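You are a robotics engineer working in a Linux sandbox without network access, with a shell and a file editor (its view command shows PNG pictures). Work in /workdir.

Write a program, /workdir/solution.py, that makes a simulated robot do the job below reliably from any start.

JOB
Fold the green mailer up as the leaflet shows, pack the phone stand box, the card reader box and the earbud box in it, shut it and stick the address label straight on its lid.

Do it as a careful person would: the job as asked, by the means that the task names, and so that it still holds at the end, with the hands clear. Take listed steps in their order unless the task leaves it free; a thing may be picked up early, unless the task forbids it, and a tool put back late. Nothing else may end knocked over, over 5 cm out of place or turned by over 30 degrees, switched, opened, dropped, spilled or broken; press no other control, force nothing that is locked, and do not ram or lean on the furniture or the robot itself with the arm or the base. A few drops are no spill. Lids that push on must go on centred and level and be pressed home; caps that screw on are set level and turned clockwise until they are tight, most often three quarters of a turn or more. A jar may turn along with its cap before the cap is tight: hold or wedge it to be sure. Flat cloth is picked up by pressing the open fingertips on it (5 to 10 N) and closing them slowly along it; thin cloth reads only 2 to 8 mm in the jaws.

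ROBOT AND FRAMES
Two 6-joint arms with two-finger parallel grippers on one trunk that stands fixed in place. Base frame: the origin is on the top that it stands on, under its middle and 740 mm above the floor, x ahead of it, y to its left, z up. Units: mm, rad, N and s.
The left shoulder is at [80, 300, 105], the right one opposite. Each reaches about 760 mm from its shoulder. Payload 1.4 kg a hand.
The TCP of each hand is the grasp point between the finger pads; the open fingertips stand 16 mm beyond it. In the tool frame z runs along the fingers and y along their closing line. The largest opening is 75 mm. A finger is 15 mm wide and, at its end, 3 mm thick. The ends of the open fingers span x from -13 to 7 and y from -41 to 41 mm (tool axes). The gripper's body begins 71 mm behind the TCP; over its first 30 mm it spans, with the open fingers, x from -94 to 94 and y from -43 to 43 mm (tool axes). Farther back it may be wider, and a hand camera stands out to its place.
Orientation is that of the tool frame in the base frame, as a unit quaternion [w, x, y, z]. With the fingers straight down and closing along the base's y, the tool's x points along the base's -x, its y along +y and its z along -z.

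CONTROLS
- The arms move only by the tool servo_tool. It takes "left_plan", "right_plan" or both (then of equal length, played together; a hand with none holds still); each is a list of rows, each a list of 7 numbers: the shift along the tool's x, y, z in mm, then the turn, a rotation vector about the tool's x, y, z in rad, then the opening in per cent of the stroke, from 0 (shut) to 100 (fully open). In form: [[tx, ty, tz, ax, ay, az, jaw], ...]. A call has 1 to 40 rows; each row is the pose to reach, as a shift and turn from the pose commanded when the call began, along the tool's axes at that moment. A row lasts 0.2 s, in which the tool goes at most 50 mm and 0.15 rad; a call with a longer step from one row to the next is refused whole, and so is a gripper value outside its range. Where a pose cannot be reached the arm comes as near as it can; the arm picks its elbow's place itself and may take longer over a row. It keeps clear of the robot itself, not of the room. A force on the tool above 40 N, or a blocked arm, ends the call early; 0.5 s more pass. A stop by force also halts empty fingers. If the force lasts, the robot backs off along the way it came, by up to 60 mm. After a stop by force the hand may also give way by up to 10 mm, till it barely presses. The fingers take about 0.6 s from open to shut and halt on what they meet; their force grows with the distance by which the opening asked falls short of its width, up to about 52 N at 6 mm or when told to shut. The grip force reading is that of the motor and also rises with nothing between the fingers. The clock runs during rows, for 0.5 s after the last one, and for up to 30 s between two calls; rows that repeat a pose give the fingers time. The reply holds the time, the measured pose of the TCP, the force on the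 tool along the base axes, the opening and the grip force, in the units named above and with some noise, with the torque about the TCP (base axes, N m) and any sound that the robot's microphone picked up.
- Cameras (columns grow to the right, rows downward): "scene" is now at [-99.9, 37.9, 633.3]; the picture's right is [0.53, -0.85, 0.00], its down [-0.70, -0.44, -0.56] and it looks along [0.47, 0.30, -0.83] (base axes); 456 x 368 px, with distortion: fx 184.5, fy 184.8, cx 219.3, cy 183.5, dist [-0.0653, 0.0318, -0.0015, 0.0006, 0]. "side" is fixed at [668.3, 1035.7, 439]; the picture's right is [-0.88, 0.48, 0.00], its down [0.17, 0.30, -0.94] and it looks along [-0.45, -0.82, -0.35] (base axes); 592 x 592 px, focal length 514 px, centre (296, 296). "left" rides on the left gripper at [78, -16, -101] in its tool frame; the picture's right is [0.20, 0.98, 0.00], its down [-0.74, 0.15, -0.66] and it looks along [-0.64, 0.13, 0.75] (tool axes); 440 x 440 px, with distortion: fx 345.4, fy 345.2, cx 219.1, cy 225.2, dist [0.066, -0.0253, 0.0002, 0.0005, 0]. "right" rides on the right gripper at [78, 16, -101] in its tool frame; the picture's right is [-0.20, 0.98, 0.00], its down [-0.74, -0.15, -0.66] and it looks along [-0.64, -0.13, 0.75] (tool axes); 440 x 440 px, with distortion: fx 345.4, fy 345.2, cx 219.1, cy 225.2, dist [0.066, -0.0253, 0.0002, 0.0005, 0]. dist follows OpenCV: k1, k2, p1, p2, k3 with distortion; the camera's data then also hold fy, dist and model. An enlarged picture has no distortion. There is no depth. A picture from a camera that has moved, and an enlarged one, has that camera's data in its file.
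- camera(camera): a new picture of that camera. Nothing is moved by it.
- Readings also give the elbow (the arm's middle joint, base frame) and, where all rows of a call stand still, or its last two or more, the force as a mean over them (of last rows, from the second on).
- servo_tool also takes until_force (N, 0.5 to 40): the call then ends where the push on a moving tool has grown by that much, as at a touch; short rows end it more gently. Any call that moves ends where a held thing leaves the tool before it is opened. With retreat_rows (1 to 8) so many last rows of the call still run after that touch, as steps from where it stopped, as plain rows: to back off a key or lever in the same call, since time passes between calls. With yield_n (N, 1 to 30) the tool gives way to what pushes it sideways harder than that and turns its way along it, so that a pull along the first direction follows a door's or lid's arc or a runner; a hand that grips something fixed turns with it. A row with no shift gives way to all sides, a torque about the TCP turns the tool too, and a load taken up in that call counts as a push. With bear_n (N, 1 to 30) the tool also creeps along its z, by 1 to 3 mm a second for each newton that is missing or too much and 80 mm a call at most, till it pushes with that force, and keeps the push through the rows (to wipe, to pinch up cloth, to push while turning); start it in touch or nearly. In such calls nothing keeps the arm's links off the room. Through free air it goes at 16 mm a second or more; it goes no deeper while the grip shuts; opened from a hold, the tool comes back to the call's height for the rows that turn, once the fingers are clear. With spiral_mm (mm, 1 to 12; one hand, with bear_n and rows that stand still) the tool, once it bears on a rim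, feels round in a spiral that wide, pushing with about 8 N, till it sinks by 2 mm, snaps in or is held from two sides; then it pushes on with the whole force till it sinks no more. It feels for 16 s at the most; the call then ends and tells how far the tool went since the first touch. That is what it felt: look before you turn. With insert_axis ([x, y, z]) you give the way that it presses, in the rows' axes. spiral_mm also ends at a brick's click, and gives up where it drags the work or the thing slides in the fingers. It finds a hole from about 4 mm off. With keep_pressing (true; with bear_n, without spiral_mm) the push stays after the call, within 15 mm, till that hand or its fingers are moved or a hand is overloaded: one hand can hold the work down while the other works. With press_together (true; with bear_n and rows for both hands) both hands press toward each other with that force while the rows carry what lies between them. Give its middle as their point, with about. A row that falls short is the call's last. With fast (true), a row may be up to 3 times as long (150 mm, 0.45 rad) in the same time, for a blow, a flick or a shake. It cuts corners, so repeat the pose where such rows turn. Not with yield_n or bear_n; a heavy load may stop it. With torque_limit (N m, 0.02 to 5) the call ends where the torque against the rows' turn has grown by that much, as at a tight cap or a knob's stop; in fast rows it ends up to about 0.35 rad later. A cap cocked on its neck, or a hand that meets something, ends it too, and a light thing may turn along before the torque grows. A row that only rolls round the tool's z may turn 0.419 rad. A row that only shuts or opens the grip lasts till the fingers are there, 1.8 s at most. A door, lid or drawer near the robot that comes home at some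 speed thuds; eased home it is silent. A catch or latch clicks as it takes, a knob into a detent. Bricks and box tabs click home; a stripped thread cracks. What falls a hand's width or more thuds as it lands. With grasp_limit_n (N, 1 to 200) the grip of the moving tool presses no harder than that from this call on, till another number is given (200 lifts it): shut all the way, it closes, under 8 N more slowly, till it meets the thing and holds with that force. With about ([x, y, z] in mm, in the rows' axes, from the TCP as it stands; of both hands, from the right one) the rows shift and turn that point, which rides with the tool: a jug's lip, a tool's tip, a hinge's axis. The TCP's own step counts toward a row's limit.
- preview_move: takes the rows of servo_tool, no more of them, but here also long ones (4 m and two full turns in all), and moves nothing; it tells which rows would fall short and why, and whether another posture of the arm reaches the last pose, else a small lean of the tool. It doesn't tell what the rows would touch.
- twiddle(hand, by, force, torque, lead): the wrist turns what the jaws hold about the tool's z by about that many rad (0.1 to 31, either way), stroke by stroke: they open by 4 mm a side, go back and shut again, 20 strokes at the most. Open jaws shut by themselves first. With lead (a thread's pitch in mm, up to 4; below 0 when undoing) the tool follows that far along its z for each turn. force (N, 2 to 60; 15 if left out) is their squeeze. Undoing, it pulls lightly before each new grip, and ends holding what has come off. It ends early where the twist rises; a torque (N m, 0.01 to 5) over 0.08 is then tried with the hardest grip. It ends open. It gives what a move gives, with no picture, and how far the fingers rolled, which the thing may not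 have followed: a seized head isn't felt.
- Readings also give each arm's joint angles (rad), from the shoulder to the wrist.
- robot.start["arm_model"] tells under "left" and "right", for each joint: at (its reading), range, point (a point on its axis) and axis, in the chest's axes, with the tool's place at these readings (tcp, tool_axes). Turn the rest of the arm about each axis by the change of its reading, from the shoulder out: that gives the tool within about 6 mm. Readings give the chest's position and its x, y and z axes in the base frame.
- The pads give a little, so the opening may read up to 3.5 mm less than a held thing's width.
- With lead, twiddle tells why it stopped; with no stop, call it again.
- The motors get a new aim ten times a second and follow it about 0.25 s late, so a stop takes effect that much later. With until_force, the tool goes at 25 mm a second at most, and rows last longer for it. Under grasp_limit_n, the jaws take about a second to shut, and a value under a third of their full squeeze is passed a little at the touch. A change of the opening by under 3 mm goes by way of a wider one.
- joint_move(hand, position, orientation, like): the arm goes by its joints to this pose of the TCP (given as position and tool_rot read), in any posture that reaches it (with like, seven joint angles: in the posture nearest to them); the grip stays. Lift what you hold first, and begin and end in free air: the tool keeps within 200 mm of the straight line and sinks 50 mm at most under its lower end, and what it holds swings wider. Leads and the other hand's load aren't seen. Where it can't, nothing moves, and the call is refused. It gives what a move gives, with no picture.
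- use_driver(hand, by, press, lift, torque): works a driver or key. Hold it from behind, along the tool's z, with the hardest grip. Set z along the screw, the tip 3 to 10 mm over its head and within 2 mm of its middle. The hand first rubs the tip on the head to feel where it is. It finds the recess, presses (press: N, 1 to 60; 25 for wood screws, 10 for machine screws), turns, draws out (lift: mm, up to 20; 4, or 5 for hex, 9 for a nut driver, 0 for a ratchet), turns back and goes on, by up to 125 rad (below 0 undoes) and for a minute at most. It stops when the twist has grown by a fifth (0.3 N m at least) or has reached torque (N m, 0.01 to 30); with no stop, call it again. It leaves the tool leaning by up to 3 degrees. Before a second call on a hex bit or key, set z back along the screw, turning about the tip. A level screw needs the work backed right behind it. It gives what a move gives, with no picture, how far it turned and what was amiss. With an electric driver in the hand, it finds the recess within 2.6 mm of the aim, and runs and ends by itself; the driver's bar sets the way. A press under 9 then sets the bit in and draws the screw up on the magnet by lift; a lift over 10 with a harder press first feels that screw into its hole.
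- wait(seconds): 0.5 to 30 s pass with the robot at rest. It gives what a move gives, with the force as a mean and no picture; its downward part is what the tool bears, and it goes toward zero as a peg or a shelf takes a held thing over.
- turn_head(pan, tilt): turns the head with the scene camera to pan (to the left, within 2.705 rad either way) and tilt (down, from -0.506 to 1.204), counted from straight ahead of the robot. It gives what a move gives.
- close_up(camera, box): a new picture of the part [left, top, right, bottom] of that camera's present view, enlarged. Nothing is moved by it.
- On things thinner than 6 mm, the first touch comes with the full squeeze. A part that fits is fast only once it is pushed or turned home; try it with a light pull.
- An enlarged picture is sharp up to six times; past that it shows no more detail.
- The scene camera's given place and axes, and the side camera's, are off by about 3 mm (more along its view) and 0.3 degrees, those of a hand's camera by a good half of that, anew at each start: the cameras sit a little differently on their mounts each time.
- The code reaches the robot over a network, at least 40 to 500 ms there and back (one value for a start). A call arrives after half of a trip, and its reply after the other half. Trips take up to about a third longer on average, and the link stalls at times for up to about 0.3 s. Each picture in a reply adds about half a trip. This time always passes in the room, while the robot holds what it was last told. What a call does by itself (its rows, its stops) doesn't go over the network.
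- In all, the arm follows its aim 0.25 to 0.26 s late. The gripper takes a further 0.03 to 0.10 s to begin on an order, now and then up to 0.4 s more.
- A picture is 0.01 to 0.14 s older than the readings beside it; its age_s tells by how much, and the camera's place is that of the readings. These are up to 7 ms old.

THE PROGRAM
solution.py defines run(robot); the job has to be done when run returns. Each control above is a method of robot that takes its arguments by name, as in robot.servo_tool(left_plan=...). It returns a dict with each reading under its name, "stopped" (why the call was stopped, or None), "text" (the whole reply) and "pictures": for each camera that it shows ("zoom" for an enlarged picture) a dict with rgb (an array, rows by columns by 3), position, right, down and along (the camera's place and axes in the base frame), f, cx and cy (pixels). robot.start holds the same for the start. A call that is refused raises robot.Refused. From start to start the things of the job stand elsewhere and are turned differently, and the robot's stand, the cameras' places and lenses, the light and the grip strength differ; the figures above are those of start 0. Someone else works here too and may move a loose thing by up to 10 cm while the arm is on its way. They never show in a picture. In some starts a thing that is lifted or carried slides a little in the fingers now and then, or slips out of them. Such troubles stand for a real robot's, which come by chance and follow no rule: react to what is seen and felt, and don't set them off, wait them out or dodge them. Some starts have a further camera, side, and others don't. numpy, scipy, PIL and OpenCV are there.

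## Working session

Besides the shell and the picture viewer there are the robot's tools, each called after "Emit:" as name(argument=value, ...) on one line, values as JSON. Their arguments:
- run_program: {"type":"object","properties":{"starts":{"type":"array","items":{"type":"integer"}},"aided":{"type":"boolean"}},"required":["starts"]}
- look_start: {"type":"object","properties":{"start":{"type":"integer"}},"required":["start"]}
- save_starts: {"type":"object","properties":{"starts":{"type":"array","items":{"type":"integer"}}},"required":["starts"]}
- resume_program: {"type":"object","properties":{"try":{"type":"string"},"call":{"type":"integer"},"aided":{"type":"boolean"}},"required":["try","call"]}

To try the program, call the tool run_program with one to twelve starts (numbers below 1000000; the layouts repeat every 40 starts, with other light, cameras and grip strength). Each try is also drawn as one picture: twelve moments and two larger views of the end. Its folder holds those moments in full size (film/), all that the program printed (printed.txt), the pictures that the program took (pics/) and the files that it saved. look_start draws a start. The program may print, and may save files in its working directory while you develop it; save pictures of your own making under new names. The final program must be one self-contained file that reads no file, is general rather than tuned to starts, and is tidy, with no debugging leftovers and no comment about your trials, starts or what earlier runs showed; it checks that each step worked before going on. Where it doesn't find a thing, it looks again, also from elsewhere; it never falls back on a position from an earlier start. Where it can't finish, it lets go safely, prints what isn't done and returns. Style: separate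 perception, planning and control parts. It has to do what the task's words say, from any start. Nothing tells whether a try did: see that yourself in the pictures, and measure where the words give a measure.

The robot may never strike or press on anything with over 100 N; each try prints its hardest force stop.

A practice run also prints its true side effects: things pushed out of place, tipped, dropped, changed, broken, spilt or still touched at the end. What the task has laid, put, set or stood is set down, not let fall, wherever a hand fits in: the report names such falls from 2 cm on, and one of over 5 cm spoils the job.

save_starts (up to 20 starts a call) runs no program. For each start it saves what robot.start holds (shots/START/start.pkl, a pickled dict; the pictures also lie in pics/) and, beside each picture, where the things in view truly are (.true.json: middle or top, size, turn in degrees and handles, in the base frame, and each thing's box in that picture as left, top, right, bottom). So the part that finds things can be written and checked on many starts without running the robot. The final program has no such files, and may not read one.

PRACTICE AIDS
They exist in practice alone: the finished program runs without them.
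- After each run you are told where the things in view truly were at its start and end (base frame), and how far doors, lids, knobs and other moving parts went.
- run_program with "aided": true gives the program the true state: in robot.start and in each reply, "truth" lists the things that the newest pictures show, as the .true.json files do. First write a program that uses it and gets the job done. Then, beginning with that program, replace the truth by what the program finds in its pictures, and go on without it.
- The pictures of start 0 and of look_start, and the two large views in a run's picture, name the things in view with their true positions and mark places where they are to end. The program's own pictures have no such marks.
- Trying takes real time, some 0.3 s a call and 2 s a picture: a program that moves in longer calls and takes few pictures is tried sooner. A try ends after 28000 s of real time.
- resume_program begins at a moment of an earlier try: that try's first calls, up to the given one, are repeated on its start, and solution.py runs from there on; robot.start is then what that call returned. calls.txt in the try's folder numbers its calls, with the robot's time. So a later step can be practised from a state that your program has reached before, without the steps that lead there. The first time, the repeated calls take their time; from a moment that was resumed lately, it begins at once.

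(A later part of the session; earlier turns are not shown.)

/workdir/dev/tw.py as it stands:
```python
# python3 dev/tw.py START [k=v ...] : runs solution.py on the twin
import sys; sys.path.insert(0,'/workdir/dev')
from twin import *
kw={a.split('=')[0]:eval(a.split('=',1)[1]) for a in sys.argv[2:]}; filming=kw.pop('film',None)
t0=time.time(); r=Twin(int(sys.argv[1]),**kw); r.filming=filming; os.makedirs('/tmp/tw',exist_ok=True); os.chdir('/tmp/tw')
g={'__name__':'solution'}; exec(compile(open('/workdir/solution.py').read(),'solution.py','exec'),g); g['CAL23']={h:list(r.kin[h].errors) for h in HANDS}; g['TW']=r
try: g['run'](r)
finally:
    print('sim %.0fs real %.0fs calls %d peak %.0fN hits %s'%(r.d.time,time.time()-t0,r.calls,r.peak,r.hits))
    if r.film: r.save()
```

```bash
cd /workdir; cat dev/p4_plan.py; cat dev/p0_geom.py | sed -n 60,162p
```

```text
# ----------------------------------------------------------------------------
# Planning, part 1: what is in the way. Things are prisms, the robot is balls.
# ----------------------------------------------------------------------------

FAR = 25.0  # clearances are not told apart beyond this


class Solid:
    """A convex outline drawn out along the z of a pose."""

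    def __init__(self, T, outline, low, high):
        self.pose, self.outline, self.low, self.high = T, np.asarray(outline, float), low, high
        self.back = inv(T).astype(np.float32)
        self.extents = (self.outline @ FAN).max(0).astype(np.float32)
        self.middle = apply(T, [*self.outline.mean(0), (low + high) / 2])
        self.radius = np.hypot(np.linalg.norm(self.outline - self.outline.mean(0), axis=1).max(), (high - low) / 2)

    @property
    def corners(self):
        return apply(self.pose, [(*xy, z) for xy in self.outline for z in (self.low, self.high)])

    def clearance(self, centres, radii):
        """Which balls come near, and how near."""
        rise = np.abs(centres @ self.back[2, :3] + (self.back[2, 3] - (self.low + self.high) / 2)) - (self.high - self.low) / 2
        near = np.flatnonzero(rise - radii < FAR)
        rise = rise[near]
        aside = ((centres[near] @ self.back[:2, :3].T + self.back[:2, 3]) @ FAN - self.extents).max(1)
        return near, np.where((rise > 0) & (aside > 0), np.hypot(rise, aside), np.maximum(rise, aside)) - radii[near]


def rectangle(length, width):
    return np.array([(1, 1), (-1, 1), (-1, -1), (1, -1)]) * [length / 2, width / 2]


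class Box(Solid):
    """A box of a length, width and height that stands on the plane of its pose."""

    def __init__(self, T, size):
        super().__init__(T, rectangle(*size[:2]), 0, size[2])
        self.size = size


def card_solids(place, angles):
    return {name: Solid(T, PANELS[name].outline, 0, CARD) for name, T in panel_poses(place, angles).items()}


def card_balls(place, angles):
    """Rows of centre and radius that cover the mailer roughly."""
    solids = card_solids(place, angles).values()
    return np.array([(*(solid.middle + (corner - solid.middle) * t), 22) for solid in solids for corner in solid.corners[::2] for t in (0.3, 0.9)])


def hand_balls():
    """Rows of x, y, z in the tool frame with the jaws shut, radius, and the side of the finger that carries the ball."""
    balls = []
    for side in (1, -1):
        corners = finger_points(0, side).reshape(len(FINGER), 4, 3)
        for z in (TIP, 8, 0, -8, -16, -24, -33, -42, -51):
            section = np.array([[np.interp(-z, -FINGER[:, 0], corners[:, i, k]) for k in range(3)] for i in range(4)])
            points = section if z > -10 else [*section, section[[0, 2]].mean(0), section[[1, 3]].mean(0)]
            balls += [(*p, 0, side) for p in points]
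        balls += [(x, side * 13, -58, 14, side) for x in (-82, -57, -31, -5)]
    balls += [(x, y, -68, 14, 0) for x in (-85, -57, -31, -5) for y in (-31, 0, 31)]
    balls += [(-44, 0, z, 34, 0) for z in (-100, -130, -160)] + [(-82, 0, -88, 22, 0)]
    return np.array(balls, float)


HAND = hand_balls()
ARM_RADII = np.array([20, 7, 7, 7, 7, 35, 35, 32, 36, 34, 34, 34, 34, 38, 46, 38, 38, 38, 40])
TIP_RANGE = np.r_[TIP - HAND[:, 2], np.full(len(ARM_RADII), 120.0)]
# Balls are blown up the more, the farther they are from the fingertips, for the doubt in their place.
RADII = (np.r_[HAND[:, 3], ARM_RADII] + np.clip(TIP_RANGE / 25, 0, 4)).astype(np.float32)
IS_TIP = TIP_RANGE < 10
IS_FINGER = np.r_[HAND[:, 4] != 0, np.zeros(len(ARM_RADII), bool)] & (TIP_RANGE < 62)
COARSE = np.flatnonzero((RADII > 6) | (TIP_RANGE == 0) | (TIP_RANGE == 24) | (TIP_RANGE == 49))
POLE = np.array([(0, 0, 20, 48), (0, 0, 65, 38)] + [(-155 * t, 0, 100 + 430 * t, 24) for t in np.linspace(0, 1, 16)]
                + [(-160, 0, 570, 25), (-150, 0, 630, 75)], float)


def arm_balls(kin, q, opening):
    """Centres of the balls of hand and arm, for true joint angles."""
    T, places, turns = kin.chain(q)
    local = HAND[:, :3] + np.outer(HAND[:, 4], EY) * opening / 2
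    camera = np.array([84, -17 * kin.side, -108])
    local = np.vstack([local, camera, np.linspace((56, -13 * kin.side, -109), (2, -5 * kin.side, -110), 4)])
    hand = local @ np.swapaxes(T[..., :3, :3], -1, -2) + T[..., None, :3, 3]
    shoulder, elbow, wrist, centre = (places[..., i, :] for i in range(1, 5))
    under = -kin.side * turns[..., 4, :]
    fore = (wrist - elbow) / np.hypot(kin.FORE, kin.CRANK)
    crank = elbow + 58 * np.cross(fore, turns[..., 2, :]) + 25 * fore
    links = [centre - 55 * under, centre - 85 * under, (wrist + centre) / 2 - 35 * under, wrist]
    links += [wrist + (crank - wrist) * t for t in (0.2, 0.4, 0.6, 0.8, 1.0)] + [elbow]
    links += [elbow + (shoulder - elbow) * t for t in (0.25, 0.5, 0.75, 1.0)]
    return np.concatenate([hand, np.stack(links, -2)], -2).astype(np.float32)


def coarse(centres):
    """Rows of centre and radius that stand for an arm, in one pose or many, as an obstacle."""
    centres = centres[..., COARSE, :]
    return np.c_[centres.reshape(-1, 3), np.broadcast_to(np.maximum(RADII[COARSE], 10), centres.shape[:-1]).ravel()]


def clearance(centres, solids, balls=(), touch=(), grip=()):
    """The least clearance of each of some arm poses from the table, solids and balls.

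    The fingertips may touch what is named in `touch`, the whole fingers what is named in `grip`."""
    count = len(centres)
    flat, radii = centres.reshape(-1, 3), np.tile(RADII, count)
    least = np.minimum(flat[:, 2] - radii, FAR)
    if "table" in touch:
        least[np.tile(IS_TIP, count)] = FAR
    low, high = flat.min(0) - 60, flat.max(0) + 60
    for name, solid in solids.items():
        if np.linalg.norm(np.clip(solid.middle, low, high) - solid.middle) < solid.radius:
            near, free = solid.clearance(flat, radii)
            if name in touch or name in grip:
                free[(IS_FINGER if name in grip else IS_TIP)[near % len(RADII)]] = FAR
            least[near] = np.minimum(least[near], free)
    least = least.reshape(count, -1).min(1)
    balls = np.vstack([POLE, *balls]).astype(np.float32)
    balls = balls[np.linalg.norm(np.clip(balls[:, :3], low, high) - balls[:, :3], axis=1) < balls[:, 3]]
    some = np.flatnonzero(least > -FAR)
    if len(balls) and len(some):
        mine = centres[some][:, COARSE].reshape(-1, 3)
        square = (mine ** 2).sum(1)[:, None] + (balls[:, :3] ** 2).sum(1) - 2 * mine @ balls[:, :3].T
        free = (np.sqrt(np.maximum(square, 0)) - balls[:, 3]).min(1).reshape(len(some), -1) - np.maximum(RADII[COARSE], 10)
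        least[some] = np.minimum(least[some], free.min(1))
    return least


def load_clearance(T, load, solids, balls=()):
    """The least clearance of some points of the tool frame, in each of some tool poses."""
    points = (load @ np.swapaxes(T[:, :3, :3], 1, 2) + T[:, None, :3, 3]).reshape(-1, 3).astype(np.float32)
    balls = np.vstack([POLE, *balls])
    least = np.minimum(points[:, 2], (np.linalg.norm(points[:, None] - balls[:, :3], axis=2) - balls[:, 3]).min(1))
    for solid in solids.values():
        near, free = solid.clearance(points, np.zeros(len(points)))
        least[near] = np.minimum(least[near], free)
    return np.minimum(least.reshape(len(T), -1).min(1), FAR)


def own_clearance(kin, centres):
    """How far each hand pose keeps from its own arm's foot plate and upper arm."""
    mine = COARSE[COARSE < len(HAND) + 7]
    plate = np.float32([(kin.base[0] + 5, kin.base[1] + y, 20) for y in np.linspace(-130, 130, 7)])
    column = np.concatenate([centres[:, -4:], np.broadcast_to(plate, (len(centres), *plate.shape))], 1)
    distance = np.linalg.norm(centres[:, mine, None] - column[:, None], axis=-1) - np.float32([42, 42, 42, 62] + [44] * len(plate))
    return (distance.min(2) - RADII[mine]).min(1)


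# ----------------------------------------------------------------------------
# Planning, part 2: choosing tool poses and ways through free air
# ----------------------------------------------------------------------------

def tool_axes(bearing, dip, roll=0.0):
    """Tool axes for fingers that point along a bearing and dip under the level, all in degrees.

    With no roll the camera is uppermost and the jaws close levelly; at 90 they close in the upright plane."""
    a, b, c = (np.radians(v)[..., None] for v in np.broadcast_arrays(*map(np.float64, (bearing, dip, roll))))
    ahead = np.cos(a) * EX + np.sin(a) * EY
    z, up = np.cos(b) * ahead - np.sin(b) * EZ, np.sin(b) * ahead + np.cos(b) * EZ
    x = np.cos(c) * up + np.sin(c) * np.cross(z, up)
    return np.stack([x, np.cross(z, x), z], -1).reshape(-1, 3, 3)


def grid(*values):
    return [v.ravel() for v in np.meshgrid(*values, indexing="ij")]


def all_axes(dips):
    """Tool axes spread evenly over all bearings and rolls."""
    bearings = [np.linspace(0, 360, max(1, int(26 * np.cos(np.radians(dip)))), endpoint=False) for dip in dips]
    return np.vstack([tool_axes(*grid(b, dip, np.arange(0, 360, 18))) for b, dip in zip(bearings, dips)])


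ANY_AXES = all_axes((90, 77, 64, 51, 38, 25, 12))


def poses_at(axes_, point, spot):
    """The tool poses with these axes that put a spot of the tool at a point."""
    T = np.zeros((len(axes_), 4, 4))
    T[:, :3, :3], T[:, 3, 3] = axes_, 1
    T[:, :3, 3] = point - (axes_ @ np.asarray(spot, float)[..., None])[..., 0]
    return T


def tip_corners(opening, side):
    """Corners of one fingertip, or with side 0 of both."""
    return np.vstack([finger_points(opening, s)[0] for s in ((side,) if side else (1, -1))])


def touching(axes_, point, push, opening=0.0, side=0):
    """The tool poses in which a fingertip, pushing along a direction, just meets a face at a point."""
    corners = tip_corners(opening, side)
    lead = ((push @ axes_) @ (corners - corners.mean(0)).T).max(1)
    return poses_at(axes_, point - lead[:, None] * push, corners.mean(0))


class Station:
    """One stop of a move: the tool poses to choose from, in the mailer's frame, and what holds there."""

    def __init__(self, poses, opening, angles, touch=(), grip=(), push=None, spot=(0, 0, TIP), bias=0.0, tag=None, keep=False, press=0.0):
        self.poses, self.opening, self.angles = poses, opening, angles
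        self.touch, self.grip, self.push, self.spot, self.tag = touch, grip, push, np.array(spot, float), tag
        self.bias = np.broadcast_to(bias, len(poses))
        self.keep = keep  # the choice made at the station before holds here too
        self.place = None  # where the mailer lies by then, if it is moved
        self.press = press  # how hard the fingertips are pressed down
        self.swing = 1.2  # how far a joint may turn on the way here
        self.pose = None

    def like(self, poses, **changes):
        other = Station(poses, self.opening, self.angles, self.touch, self.grip, None, self.spot, keep=True)
        other.__dict__.update(changes)
        return other


class Room:
    """The arms' models, the mailer's place and the other things, as a plan sees them."""

    def __init__(self, kins, place, things):
        self.kins, self.place, self.things = kins, place, things
        self.table, self.fixtures = np.float32(rectangle(2000, 2000)), {}
        self.caution = 6.0  # how much more room the hands leave their own arms

    def solids(self, angles, place=None):
        return {**self.fixtures, **self.things, **card_solids(self.place if place is None else place, angles)}

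    def at(self, place):
        """The same room with the mailer lying elsewhere."""
        room = copy.copy(self)
        room.place = place
        return room

    def without(self, *names):
        room = copy.copy(self)
        room.things = {name: thing for name, thing in self.things.items() if name not in names}
        return room

    def inland(self, point):
        """How far a point lies within the table's edge."""
        return cv2.pointPolygonTest(self.table, (float(point[0]), float(point[1])), True)

    def card_clearance(self, place, angles):
        """How far the mailer keeps from tipping off the table and from the other things, and its raised parts from the robot."""
        fixed = np.vstack([POLE, [(*kin.base[:2], z, r) for kin in self.kins.values() for z, r in ((45, 50), (105, 68))]])
        loose = [np.linspace(thing.corners, np.roll(thing.corners, 2, 0), 5).reshape(-1, 3) for thing in self.things.values()]
        loose = np.vstack([np.zeros((0, 3)), *loose, *[np.maximum(points * [1, 1, 0.5], points * [1, 1, 0]) for points in loose]])
        points = blank_points(place, angles)
        least = min(self.inland(apply(place, (-20, 0, 0))) - 40, FAR, *(
            solid.clearance(points, np.zeros(len(points)))[1].min(initial=FAR) for solid in self.fixtures.values()))
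        for solid in card_solids(place, angles).values():
            balls = np.vstack([np.c_[loose, np.zeros(len(loose))], fixed[:len(fixed) * (solid.corners[:, 2].max() > 12)]])
            least = solid.clearance(balls[:, :3], balls[:, 3])[1].min(initial=least)
        return least

    def place_at(self, station):
        return self.place if station.place is None else station.place

    def rate(self, hand, station, which, balls=()):
        """The cost of some of a station's poses, endless where they cannot be taken, and their joint angles."""
        kin, T = self.kins[hand], self.place_at(station) @ station.poses[which]
        q, slack = kin.solve(T)[0], kin.slack(T)
        cost = np.full(len(T), np.inf)
        ok = np.flatnonzero((slack > 0.04) & (np.abs(q[:, 4] - np.pi / 2) < 1.35) & np.isfinite(station.bias[which]))
        if len(ok):
            centres = arm_balls(kin, q[ok], station.opening)
            free = clearance(centres, self.solids(station.angles, station.place), balls, station.touch, station.grip)
            if station.press:
                centres = arm_balls(kin, q[ok] + kin.yielding(q[ok], -station.press * EZ, station.spot), station.opening)
            free = np.minimum(free, own_clearance(kin, centres) - self.caution)
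            cost[ok] = np.where(free > 0, 3 * np.exp(-np.maximum(free, 0) / 5), np.inf) + 2 * np.exp(-slack[ok] / 0.08) + station.bias[which][ok]
        return cost, q

    def chain(self, hand, stations, balls=(), turn=0.42):
        """Picks one pose at each station so that the tool turns little between them. Returns the cost."""
        trail, which, total, q = [], None, None, None
        for before, station in zip([None] + stations, stations):
            if before is None:
                which, origin = np.arange(len(station.poses)), None
                total, q = self.rate(hand, station, which, balls)
            elif station.keep:
                cost, q_now = self.rate(hand, station, which, balls)
                origin, total, q = np.arange(len(which)), total + np.where(np.abs(q_now - q).max(1) < station.swing, cost, np.inf), q_now
            else:
                a, b = before.poses[which, :3, :3].reshape(-1, 9), station.poses[:, :3, :3].reshape(-1, 9)
                apart = np.sqrt(np.maximum(3 - a @ b.T, 0))
                which = np.flatnonzero(apart.min(0) < turn)
                cost, q_now = self.rate(hand, station, which, balls)
                which, cost, q_now = (v[np.isfinite(cost)] for v in (which, cost, q_now))
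                apart = apart[:, which]
                jump = np.abs(q[:, None, 3:] - q_now[None, :, 3:]).max(2)
                ways = np.where((apart < turn) & (jump < 0.8), total[:, None] + 6 * apart ** 2 + 2 * jump ** 2, np.inf)
                origin, total, q = ways.argmin(0), ways.min(0) + cost, q_now
            best = np.argsort(total)[:250]
            best = best[np.isfinite(total[best])]
            if not len(best):
                self.stuck, self.trail = len(trail), trail
                return np.inf
            which, total, q = which[best], total[best], q[best]
            trail.append((which, None if origin is None else origin[best]))
        at = 0
        for station, (which, origin) in zip(stations[::-1], trail[::-1]):
            station.pose = station.poses[which[at]]
            at = None if origin is None else origin[at]
        return total[0] / len(stations)

    def sweep(self, hand, stations):
        """The balls that an arm passes through at its chosen poses."""
        kin = self.kins[hand]
        return np.vstack([coarse(arm_balls(kin, kin.solve(self.place_at(s) @ s.pose)[0], s.opening)) for s in stations])


def route(kin, start, goal, openings, solids, balls, rng, load=None):
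    """True joint angles and jaw openings to pass through from start to goal in free air, or None.

    A tree of free ways grows from either end till the two meet. The load is points of what the hand carries, in the tool frame."""
    swings, ends = np.array([450, 450, 400, 300, 220, 130]), np.array([start, goal])

    def free(q, opening):
        centres = arm_balls(kin, q, opening)
        least = np.minimum(clearance(centres, solids, balls), own_clearance(kin, centres))
        return least if load is None else np.minimum(least, load_clearance(kin.forward(q), load, solids, balls))

    def advance(a, b, jaws):
        """The free part of the straight way between two postures, and whether that is all of it."""
        q = np.linspace(a, b, 2 + int(np.abs(a - b) @ swings / 22))
        wanted = np.minimum((at_ends - 1.5 + np.abs(q[:, None] - ends) @ swings / 30).min(1), 13)
        for first in range(0, len(q), 20):
            part = slice(first, first + 20)
            blocked = np.any([free(q[part], jaw) < wanted[part] for jaw in set(jaws)], 0)
            if blocked.any():
                return q[:first + blocked.argmax()], False
        return q, True

    def aim(end, count):
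        """A posture to grow towards: at first one that is drawn back or raised, later any."""
        q = trees[end][rng.integers(len(trees[end])) * (count > 5)][0]
        if count < 6 or rng.random() < 0.4:
            T = kin.forward(q)
            way = (60 * EZ - 30 * T[:3, 2], -70 * T[:3, 2], 150 * EZ)[count // 2] if count < 6 else rng.normal(40 * EZ, 70)
            q = kin.solve(shift(way) @ T)[0]
        else:
            q = q + (ends[1 - end] - q) * rng.random() + rng.normal((0, -0.25, 0, 0, 0, 0), (0.5, 0.4, 0.5, 0.6, 0.6, 0.7))
        return np.clip(q, np.maximum(kin.low + 0.06, [-9, -9, -9, -9, 0.22, -9]), np.minimum(kin.high - 0.06, [9, 9, 9, 9, 2.92, 9]))

    def nearest(tree, q):
        return tree[np.argmin([np.linalg.norm((node[0] - q) * swings) for node in tree])]

    def branch(node):
        return [node] + branch(node[2]) if node else []

    at_ends = np.array([free(ends[[end]], openings[end])[0] for end in (0, 1)])
    trees = [[(ends[end], openings[end], None)] for end in (0, 1)]
    way = [trees[0][0], trees[1][0]] if advance(start, goal, openings)[1] else None
    for count in range(700 * (way is None)):
        end = count % 2
        target = aim(end, count)
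        parent = nearest(trees[end], target)
        q, whole = advance(parent[0], target, [openings[end]])
        if whole or len(q) > 4:
            trees[end].append((q[-1 if whole else -2], openings[end], parent))
            pair = [trees[end][-1], nearest(trees[1 - end], trees[end][-1][0])]
            q, whole = advance(pair[1][0], pair[0][0], openings)
            if whole:
                way = branch(pair[end])[::-1] + branch(pair[1 - end])
                break
            if len(q) > 4:
                trees[1 - end].append((q[-2], openings[1 - end], pair[1]))
    stops, at = [], 0
    while way and at < len(way) - 1:
        at = next(i for i in range(len(way) - 1, at, -1) if i == at + 1 or advance(way[at][0], way[i][0], (way[at][1], way[i][1]))[1])
        stops.append(way[at][:2])
    return stops or None

def yaw_of(T):
    return float(np.arctan2(T[1, 0], T[0, 0]))


def wrap(angle, period=2 * np.pi):
    return (angle + period / 2) % period - period / 2


def blend(A, B, t):
    return pose(A[:3, :3] @ rot(rotvec(A[:3, :3].T @ B[:3, :3]) * t), A[:3, 3] * (1 - t) + B[:3, 3] * t)


def gap(A, B):
    """Distance and angle between two poses."""
    return np.linalg.norm(A[:3, 3] - B[:3, 3]), np.linalg.norm(rotvec(A[:3, :3].T @ B[:3, :3]))


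def axes(z, x=None, y=None):
    """Tool axes with the fingers along z and the tool's x or y as near as can be to the one given."""
    z = unit(z)
    if y is not None:
        x = unit(np.cross(y, z))
    y = unit(np.cross(z, x))
    return np.column_stack([np.cross(y, z), y, z])


def inside(polygon, xy):
    """Which of the points lie in the polygon."""
    a, b = polygon[:, None], np.roll(polygon, -1, 0)[:, None]
    x, y = xy[None, :, 0], xy[None, :, 1]
    spans = (a[..., 1] > y) != (b[..., 1] > y)
    rise = np.where(spans, b[..., 1] - a[..., 1], 1.0)
    return (spans & (x < a[..., 0] + (y - a[..., 1]) * (b[..., 0] - a[..., 0]) / rise)).sum(0) % 2 == 1


# ----------------------------------------------------------------------------
# The mailer's die cut. Its frame: x towards the front wall, z up, origin under
# the floor's middle. Names end in + or - for the side of y they lie on.
# ----------------------------------------------------------------------------

CARD = 3.0
HALF_X, HALF_Y = 61.5, 103.0


class Panel:
    """A flat piece of the blank; the outline's closing edge is its crease."""

    def __init__(self, parent, pivot, axis, outline, creases=()):
        self.parent, self.axis = parent, np.array(axis, float)
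        self.pivot = np.array([*pivot, CARD / 2])
        self.outline = np.array(outline, float)
        self.cuts = [(self.outline[i], self.outline[i + 1]) for i in range(len(outline) - 1) if i not in creases]


def die_cut():
    def both(half):
        return half + [(x, -y) for x, y in half[::-1]]

    def across(half):
        return half + [(-x, y) for x, y in half[::-1]]

    notch = [(126.5, 10), (122, 8.9), (118.5, 6), (116.5, 0), (118.5, -6), (122, -8.9), (126.5, -10)]
    corner = [(-285.5 - 22 * np.sin(a), 66 + 22 * np.cos(a)) for a in np.linspace(0, np.pi / 2, 5)]
    panels = {
        "floor": Panel(None, (0, 0), EZ, both([(-HALF_X, HALF_Y), (HALF_X, HALF_Y)]), creases=(0, 1, 2)),
        "front": Panel("floor", (HALF_X, 0), -EY, [(HALF_X, 100), (126.5, 100)] + notch + [(126.5, -100), (HALF_X, -100)], (0, 9)),
        "back": Panel("floor", (-HALF_X, 0), EY, both([(-HALF_X, 100), (-128, 100)]), creases=(0, 1, 2)),
        "lid": Panel("back", (-128, 0), EY, both([(-128, 92.5), (-248.5, 92.5)]), creases=(0, 1, 2)),
        "tuck": Panel("lid", (-248.5, 0), EY, both([(-248.5, 88)] + corner)),
    }
    sides = {
        "front ear": ("front", 100, [(65.7, 100), (65.7, 155), (69, 158.5), (108, 158.5), (123, 133), (124, 100)], ()),
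        "back ear": ("back", 100, [(-66, 100), (-66, 155), (-69.5, 158.5), (-110, 158.5), (-123.5, 134), (-125, 100)], ()),
        "outer": ("floor", HALF_Y, across([(63, HALF_Y), (63, 168)]), (1,)),
        "top": ("outer", 168, across([(60, 168), (60, 174.5)]), (0, 1, 2)),
        "inner": ("top", 174.5, across([(59.5, 174.5), (56.5, 240), (44, 240), (43, 243), (23, 243), (22, 240)]), (2, 3, 4, 6, 7, 8)),
        "wing": ("lid", 92.5, [(-131.5, 92.5), (-134, 104), (-143, 120), (-159, 136), (-181, 149), (-222.5, 149), (-241, 92.5)], ()),
    }
    for side, tag in ((1, "+"), (-1, "-")):
        for name, (parent, crease, outline, creases) in sides.items():
            parent += tag if parent in sides else ""
            panels[name + tag] = Panel(parent, (0, side * crease), side * EX, [(x, side * y) for x, y in outline], creases)
    for x in (-32.5, 32.5):
        for y in (-97.5, 97.5):
            slot = np.array([(x - 13, y - 2.25), (x + 13, y - 2.25), (x + 13, y + 2.25), (x - 13, y + 2.25)])
            panels["floor"].cuts += [(slot[i], slot[i - 1]) for i in range(4)]
            SLOTS.append(slot)
    return panels


SLOTS = []
PANELS = die_cut()


def panel_poses(place, angles):
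    """Each panel's pose, for the floor's pose and the creases' angles in degrees."""
    poses = {}
    for name, panel in PANELS.items():
        poses[name] = place if panel.parent is None else poses[panel.parent]
        if angles.get(name):
            poses[name] = poses[name] @ turn_about(panel.pivot, panel.axis * np.radians(angles[name]))
    return poses
```

```bash
cd /workdir/dev; cat t30.py; cat ed.py; cat tws.sh; cat lib2.py; cat p3_ctl.py
```

```text
# t30.py "[(x,y,yaw)]" [op prefixes]: op costs at places
from lib2 import *
def seq():
    o=[('pf',lambda r:plan_pinch(r,{},'front'))]+[('pi'+t,lambda r,t=t:plan_pinch(r,{'front':45},'inner'+t)) for t in '-+']
    a={'inner+':22,'inner-':22}
    o.append(('bend',lambda r,a=a:plan_bend_front(r,{**a,'front':50})))
    a={**a,'front':90,'front ear+':-25,'front ear-':-25}; o.append(('crease',lambda r,a=a:plan_crease_back(r,a)))
    o+=[('qi'+t,lambda r,t=t:plan_pinch(r,{'front':90,'front ear+':-25,'front ear-':-25},'inner'+t)) for t in '-+']
    a={**a,'back':int(os.environ.get('B',40))}; o.append(('back',lambda r,a=a:plan_fold_back(r,a)))
    a={**a,'back':90,'lid':0,'back ear+':-25,'back ear-':-25}
    for n in ('front ear-','back ear-','front ear+','back ear+'):
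        o.append((n[0]+'e'+n[-1],lambda r,a=a,n=n:plan_ear(r,a,n))); a={**a,n:80}
    for t in '-+':
        o.append(('curl'+t,lambda r,a=a,t=t:plan_curl(r,a,t))); a=side_at(a,t,45,60)
        o.append(('roll'+t,lambda r,a=a,t=t:plan_roll(r,a,t))); a=side_at(a,t,90,180)
    for t in '-+':
        o.append(('wing'+t,lambda r,a=a,t=t:plan_wing(r,a,'wing'+t))); a={**a,'wing'+t:95}
    o.append(('tb',lambda r,a=a:plan_bend_tuck(r,a))); a={**a,'lid':24,'tuck':50}
    o.append(('ti',lambda r,a=a:plan_tuck_in(r,a))); a={**a,'lid':90,'tuck':90,'wing+':90,'wing-':90}
    for s in (0,9,18,25):
        l=things(s)['address label']; L=flat_pose(*l['centre'][:2],np.radians(l['yaw']-180))
        def f(r,a=a,L=L):
            r=copy.copy(r); r.things={'feeder':Box(L@shift(-LABEL_AHEAD*EY),FEEDER),'label':Box(L@shift(73*EZ),(100,92,4))}; return plan_label(r,a,L)
        o.append(('lab%d'%s,f))
    return o
if __name__=='__main__':
  for P in eval(sys.argv[1]):
    r=Room(KINS,flat_pose(P[0],P[1],np.radians(P[2])),{}); r.table=np.float32([(-400,-900),(400,-900),(400,900),(-400,900)]); o=''; t0=time.time()
    for n,f in seq():
        if len(sys.argv)>2 and not any(n.startswith(k) for k in sys.argv[2:]): continue
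        p=f(r); o+=' %s:%s'%(n,'%s%.1f'%(p.hand[0],p.cost) if p else '--') if p else ''
        if p and n=='back': o+='(y%.0f %s %s)'%(apply(p.stations[-1].pose,(0,0,TIP))[1],p.stations[-1].touch[0],bdr(p.stations[1].pose))
        if p and n[:2] in('pi','qi'): o+='(%.0f)'%p.stations[-1].angles['inner'+n[-1]]
        if p and n in('bend','crease'): o+='(%.0f)'%max(s.angles['front' if n=='bend' else 'back'] for s in p.stations if s.tag in('over','up'))
    print(P,o,'%.0fs'%(time.time()-t0),flush=True)
def sub(p,*pairs):
    p='/workdir/dev/'+p; s=open(p).read()
    for a,b in pairs:
        assert a in s,(p,a)
        s=s.replace(a,b)
    open(p,'w').write(s)
def between(p,a,b,new):
    p='/workdir/dev/'+p; s=open(p).read(); i=s.index(a); j=s.index(b,i+1) if b else len(s); open(p,'w').write(s[:i]+new+s[j:])
# sh dev/tws.sh FROM angles x,y,yawdeg [more]
cd /workdir; export MALLOC_TRIM_THRESHOLD_=1000000000 MALLOC_MMAP_THRESHOLD_=1000000000; sh dev/b.sh; rm -f /tmp/tw/*; F="$1"; A="$2"; P="$3"; shift 3
FROM="$F" timeout 560 python3 dev/tw.py 18 "angles=$A" "place=(lambda x,y,a:flat_pose(x,y,np.radians(a)))($P)" errors=False "$@"
import sys,os; os.environ['OPENBLAS_NUM_THREADS']='1'; sys.path.insert(0,'/workdir/dev')
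for _f in ('p0_geom','p1_see','p2_arm','p4_plan','p5_moves','p3_ctl','p7_eyes','p6_work','p8_job','dbg','x'): exec(compile(open(f'/workdir/dev/{_f}.py').read(),_f,'exec'))
def things(s):
    T={}
    for f in glob.glob(f'/workdir/shots/{s%40}/pics/*.true.json'):
        for t in json.load(open(f))['things']: T[t['name'].replace('green mailer ','')]=t
    return T
def mailer(T):
    m=T['green mailer']; y=np.radians(m['yaw']); c=np.array(m['centre'][:2]); best=None
    for k in range(4):
        M=flat_pose(*c,y+k*np.pi/2); e=0
        for n,p in PANELS.items():
            if n in TN and TN[n] in T: e+=np.linalg.norm(apply(M,[*p.outline.mean(0),0])[:2]-T[TN[n]]['centre'][:2])
        if 'inside' in T: e+=np.linalg.norm(apply(M,[-4,0,0])[:2]-T['inside']['top'][:2])
        if best is None or e<best[0]: best=e,M
    return best[1]
class FR:
    def __init__(s,n): s.start=pickle.load(open(f'/workdir/shots/{n}/start.pkl','rb'))
ST=pickle.load(open('/workdir/shots/23/start.pkl','rb'))
KINS={h:Kinematics(ST['arm_model'][h],np.array(ST['chest position'])) for h in HANDS}
_s=open('/workdir/dev/lib.py').read(); exec(_s[_s.index('def bdr'):])
def room_of(s):
    T=things(s); th={n:Box(flat_pose(*T[n]['centre'][:2],np.radians(T[n]['yaw'])),sp.size) for n,sp in ITEMS.items() if n in T}
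    if 'label feeder' in T: th['feeder']=Box(flat_pose(*T['label feeder']['centre'][:2],np.radians(T['label feeder']['yaw'])),FEEDER)
    return Room(KINS,mailer(T),th)


# ----------------------------------------------------------------------------
# Control, part 1: moving the arms
# ----------------------------------------------------------------------------

LAG = np.array([0.7, 3.0, 1.5, 10, 9.5, 8]) * 1e-3  # by how much friction keeps each turning joint behind its aim
NO_FORCE = np.zeros(3)


class Trouble(Exception):
    """A step did not work."""


def read_pose(reply, hand):
    w, x, y, z = reply[hand + "_tool_rot"]
    return pose(Rotation.from_quat([x, y, z, w]).as_matrix(), reply[hand + "_position"])


class Goal:
    """A true tool pose, a jaw opening, and the force that a spot of the tool is to exert there. None keeps what was."""

    def __init__(self, pose=None, opening=None, force=NO_FORCE, spot=(0, 0, TIP)):
        self.pose, self.opening, self.force, self.spot = pose, opening, force, spot


class Arm:
    """What is known of one arm: its readings, and the aim that it was last given."""

    def __init__(self, hand, start):
        self.hand = hand
        self.kin = Kinematics(start["arm_model"][hand], np.array(start["chest position"]))
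        self.heading = np.zeros(6)
        self.q = self.kin.rest.copy()
        self.read(start)
        self.aim_here()
        self.jaw = min(self.opening, FULL)
        self.mount = inv(self.read_pose) @ View(start["pictures"][hand]).pose

    def read(self, reply):
        q = np.array(reply[self.hand + "_joint angles"])[JOINTS]
        self.heading = np.clip(self.heading + (q - self.q) / 0.004, -1, 1)
        self.q, self.read_pose = q, read_pose(reply, self.hand)
        self.opening = reply[self.hand + "_gripper_width"]
        self.grip = reply[self.hand + "_finger_force"]
        self.force = np.array(reply[self.hand + "_force"])

    def aim_here(self):
        self.q_aim, self.sent = self.q.copy(), self.read_pose
        self.trim, self.drive, self.give = np.zeros((3, 6))

    @property
    def true_q(self):
        return self.q + self.kin.departure(self.q, self.heading)

    @property
    def pose(self):
        """Where the tool truly is."""
        return self.kin.forward(self.true_q)

    @property
    def aim(self):
        return self.kin.true_pose(self.q_aim)

    @property
    def tip(self):
        return apply(self.pose, (0, 0, TIP))

    def camera(self, q, heading, errors):
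        """Where the hand's camera is at some readings, if the arm errs so."""
        tool = self.kin.frame_for(errors) @ self.kin.as_read(q + self.kin.departure(q, heading, errors))
        return tool @ self.mount @ pose(rot(errors[27:30]), errors[24:27])

    def softness(self, spot):
        """The matrix that turns a force at a spot of the tool into the mm that it gives."""
        levers = self.kin.levers(self.q, spot)
        return levers.T @ (levers / STIFFNESS[:, None]) / 1000


class Arms:
    """Moves both arms along paths of true tool poses."""

    def __init__(self, robot):
        self.robot = robot
        self.arm = {hand: Arm(hand, robot.start) for hand in HANDS}
        self.reply = robot.start

    def __getitem__(self, hand):
        return self.arm[hand]

    def take(self, reply):
        self.reply = reply
        if "left_position" in reply:
            for arm in self.arm.values():
                arm.read(reply)
        return reply

    def wait(self, seconds):
        self.take(self.robot.wait(seconds=seconds))

    def move(self, paths, step=30.0, turn=0.12, hold=0, **options):
        """Runs paths {hand: [Goal, ...]} side by side in straight pieces. Returns None, or why the move ended early."""
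        stops = {}
        for hand, path in paths.items():
            arm = self.arm[hand]
            stops[hand] = [(arm.aim, arm.give, arm.jaw)]
            for goal in path:
                T, _, jaw = stops[hand][-1]
                T = T if goal.pose is None else goal.pose
                give = arm.kin.yielding(arm.kin.inverse(T), goal.force, goal.spot)
                stops[hand].append((T, give, jaw if goal.opening is None else goal.opening))
        rows = {hand: [] for hand in paths}
        for i in range(1, max(len(s) for s in stops.values())):
            ends = {hand: (s[min(i, len(s)) - 1], s[min(i, len(s) - 1)]) for hand, s in stops.items()}
            gaps = [gap(a[0], b[0]) for a, b in ends.values()]
            count = max(1, *(int(np.ceil(max(d / step, a / turn) - 1e-3)) for d, a in gaps))
            for hand, (a, b) in ends.items():
                for t in np.arange(1, count + 1) / count:
                    q = self.arm[hand].kin.inverse(blend(a[0], b[0], t))
                    rows[hand].append((q, a[1] + (b[1] - a[1]) * t, a[2] + (b[2] - a[2]) * t))
        return self.play({hand: r + r[-1:] * hold for hand, r in rows.items()}, **options)

    def play(self, rows, **options):
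        """Runs rows {hand: [(joint readings, the joints' give, opening), ...]} of equal length."""
        rows = self.within_limits(rows, 2.8 if options.get("fast") else 1)
        for first in range(0, len(next(iter(rows.values()))), 40):
            plans, last = {}, {}
            for hand, all_rows in rows.items():
                arm, plans[hand + "_plan"] = self.arm[hand], []
                for q, give, jaw in all_rows[first:first + 40]:
                    arm.drive = np.clip(arm.drive + (q - arm.q_aim) / 0.003, -1, 1)
                    arm.trim = arm.trim * np.exp(-np.abs(q - arm.q_aim).max())
                    arm.q_aim, arm.give, arm.jaw = q, give, jaw
                    T = arm.kin.as_read(np.clip(q + give + arm.trim + LAG * arm.drive, arm.kin.low, arm.kin.high))
                    D = inv(arm.sent) @ T
                    plans[hand + "_plan"].append([*map(float, D[:3, 3]), *map(float, rotvec(D[:3, :3])),
                                                  float(np.clip(100 * jaw / FULL, 0, 100))])
                    last[hand] = T
            reply = self.take(self.robot.servo_tool(**plans, **options))
            short = [line for line in reply["text"].splitlines() if "out of reach" in line or "short by" in line]
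            for hand in rows:
                arm = self.arm[hand]
                arm.sent = last[hand]
                if reply["stopped"] or any(line.startswith(hand) for line in short):
                    arm.aim_here()
            if reply["stopped"] or short:
                return reply["stopped"] or short[0]
        return None

    def within_limits(self, rows, pace):
        """The same rows, with more put in wherever a step would be too long."""
        def fill(a, b):
            share = 0
            for hand in rows:
                ends = np.array([a[hand][0] + a[hand][1], b[hand][0] + b[hand][1]])
                distance, angle = gap(*self.arm[hand].kin.forward(ends))
                share = max(share, distance / 38 / pace, angle / 0.105 / pace, np.abs(ends[0] - ends[1]).max() / 0.2 / pace)
            if share <= 1:
                return [b]
            count = int(np.ceil(share))
            parts = [{h: tuple(u + (v - u) * i / count for u, v in zip(a[h], b[h])) for h in rows} for i in range(count + 1)]
            return [row for pair in zip(parts, parts[1:]) for row in fill(*pair)]

        done = [{hand: (self.arm[hand].q_aim, self.arm[hand].give, self.arm[hand].jaw) for hand in rows}]
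        for row in zip(*rows.values()):
            done += fill(done[-1], dict(zip(rows, row)))
        return {hand: [row[hand] for row in done[1:]] for hand in rows}

    def settle(self, hands, tries=3, tolerance=0.8):
        """Trims the aims in free air until the tools stand where they are wanted."""
        for _ in range(tries):
            off = [self.arm[h] for h in hands if np.linalg.norm(self.arm[h].tip - apply(self.arm[h].aim, (0, 0, TIP))) > tolerance]
            if not off:
                break
            for arm in off:
                arm.trim = np.clip(arm.trim + 0.7 * (arm.q_aim - arm.q), -0.03, 0.03)
            self.play({arm.hand: [(arm.q_aim, arm.give, arm.jaw)] * 2 for arm in off})
```

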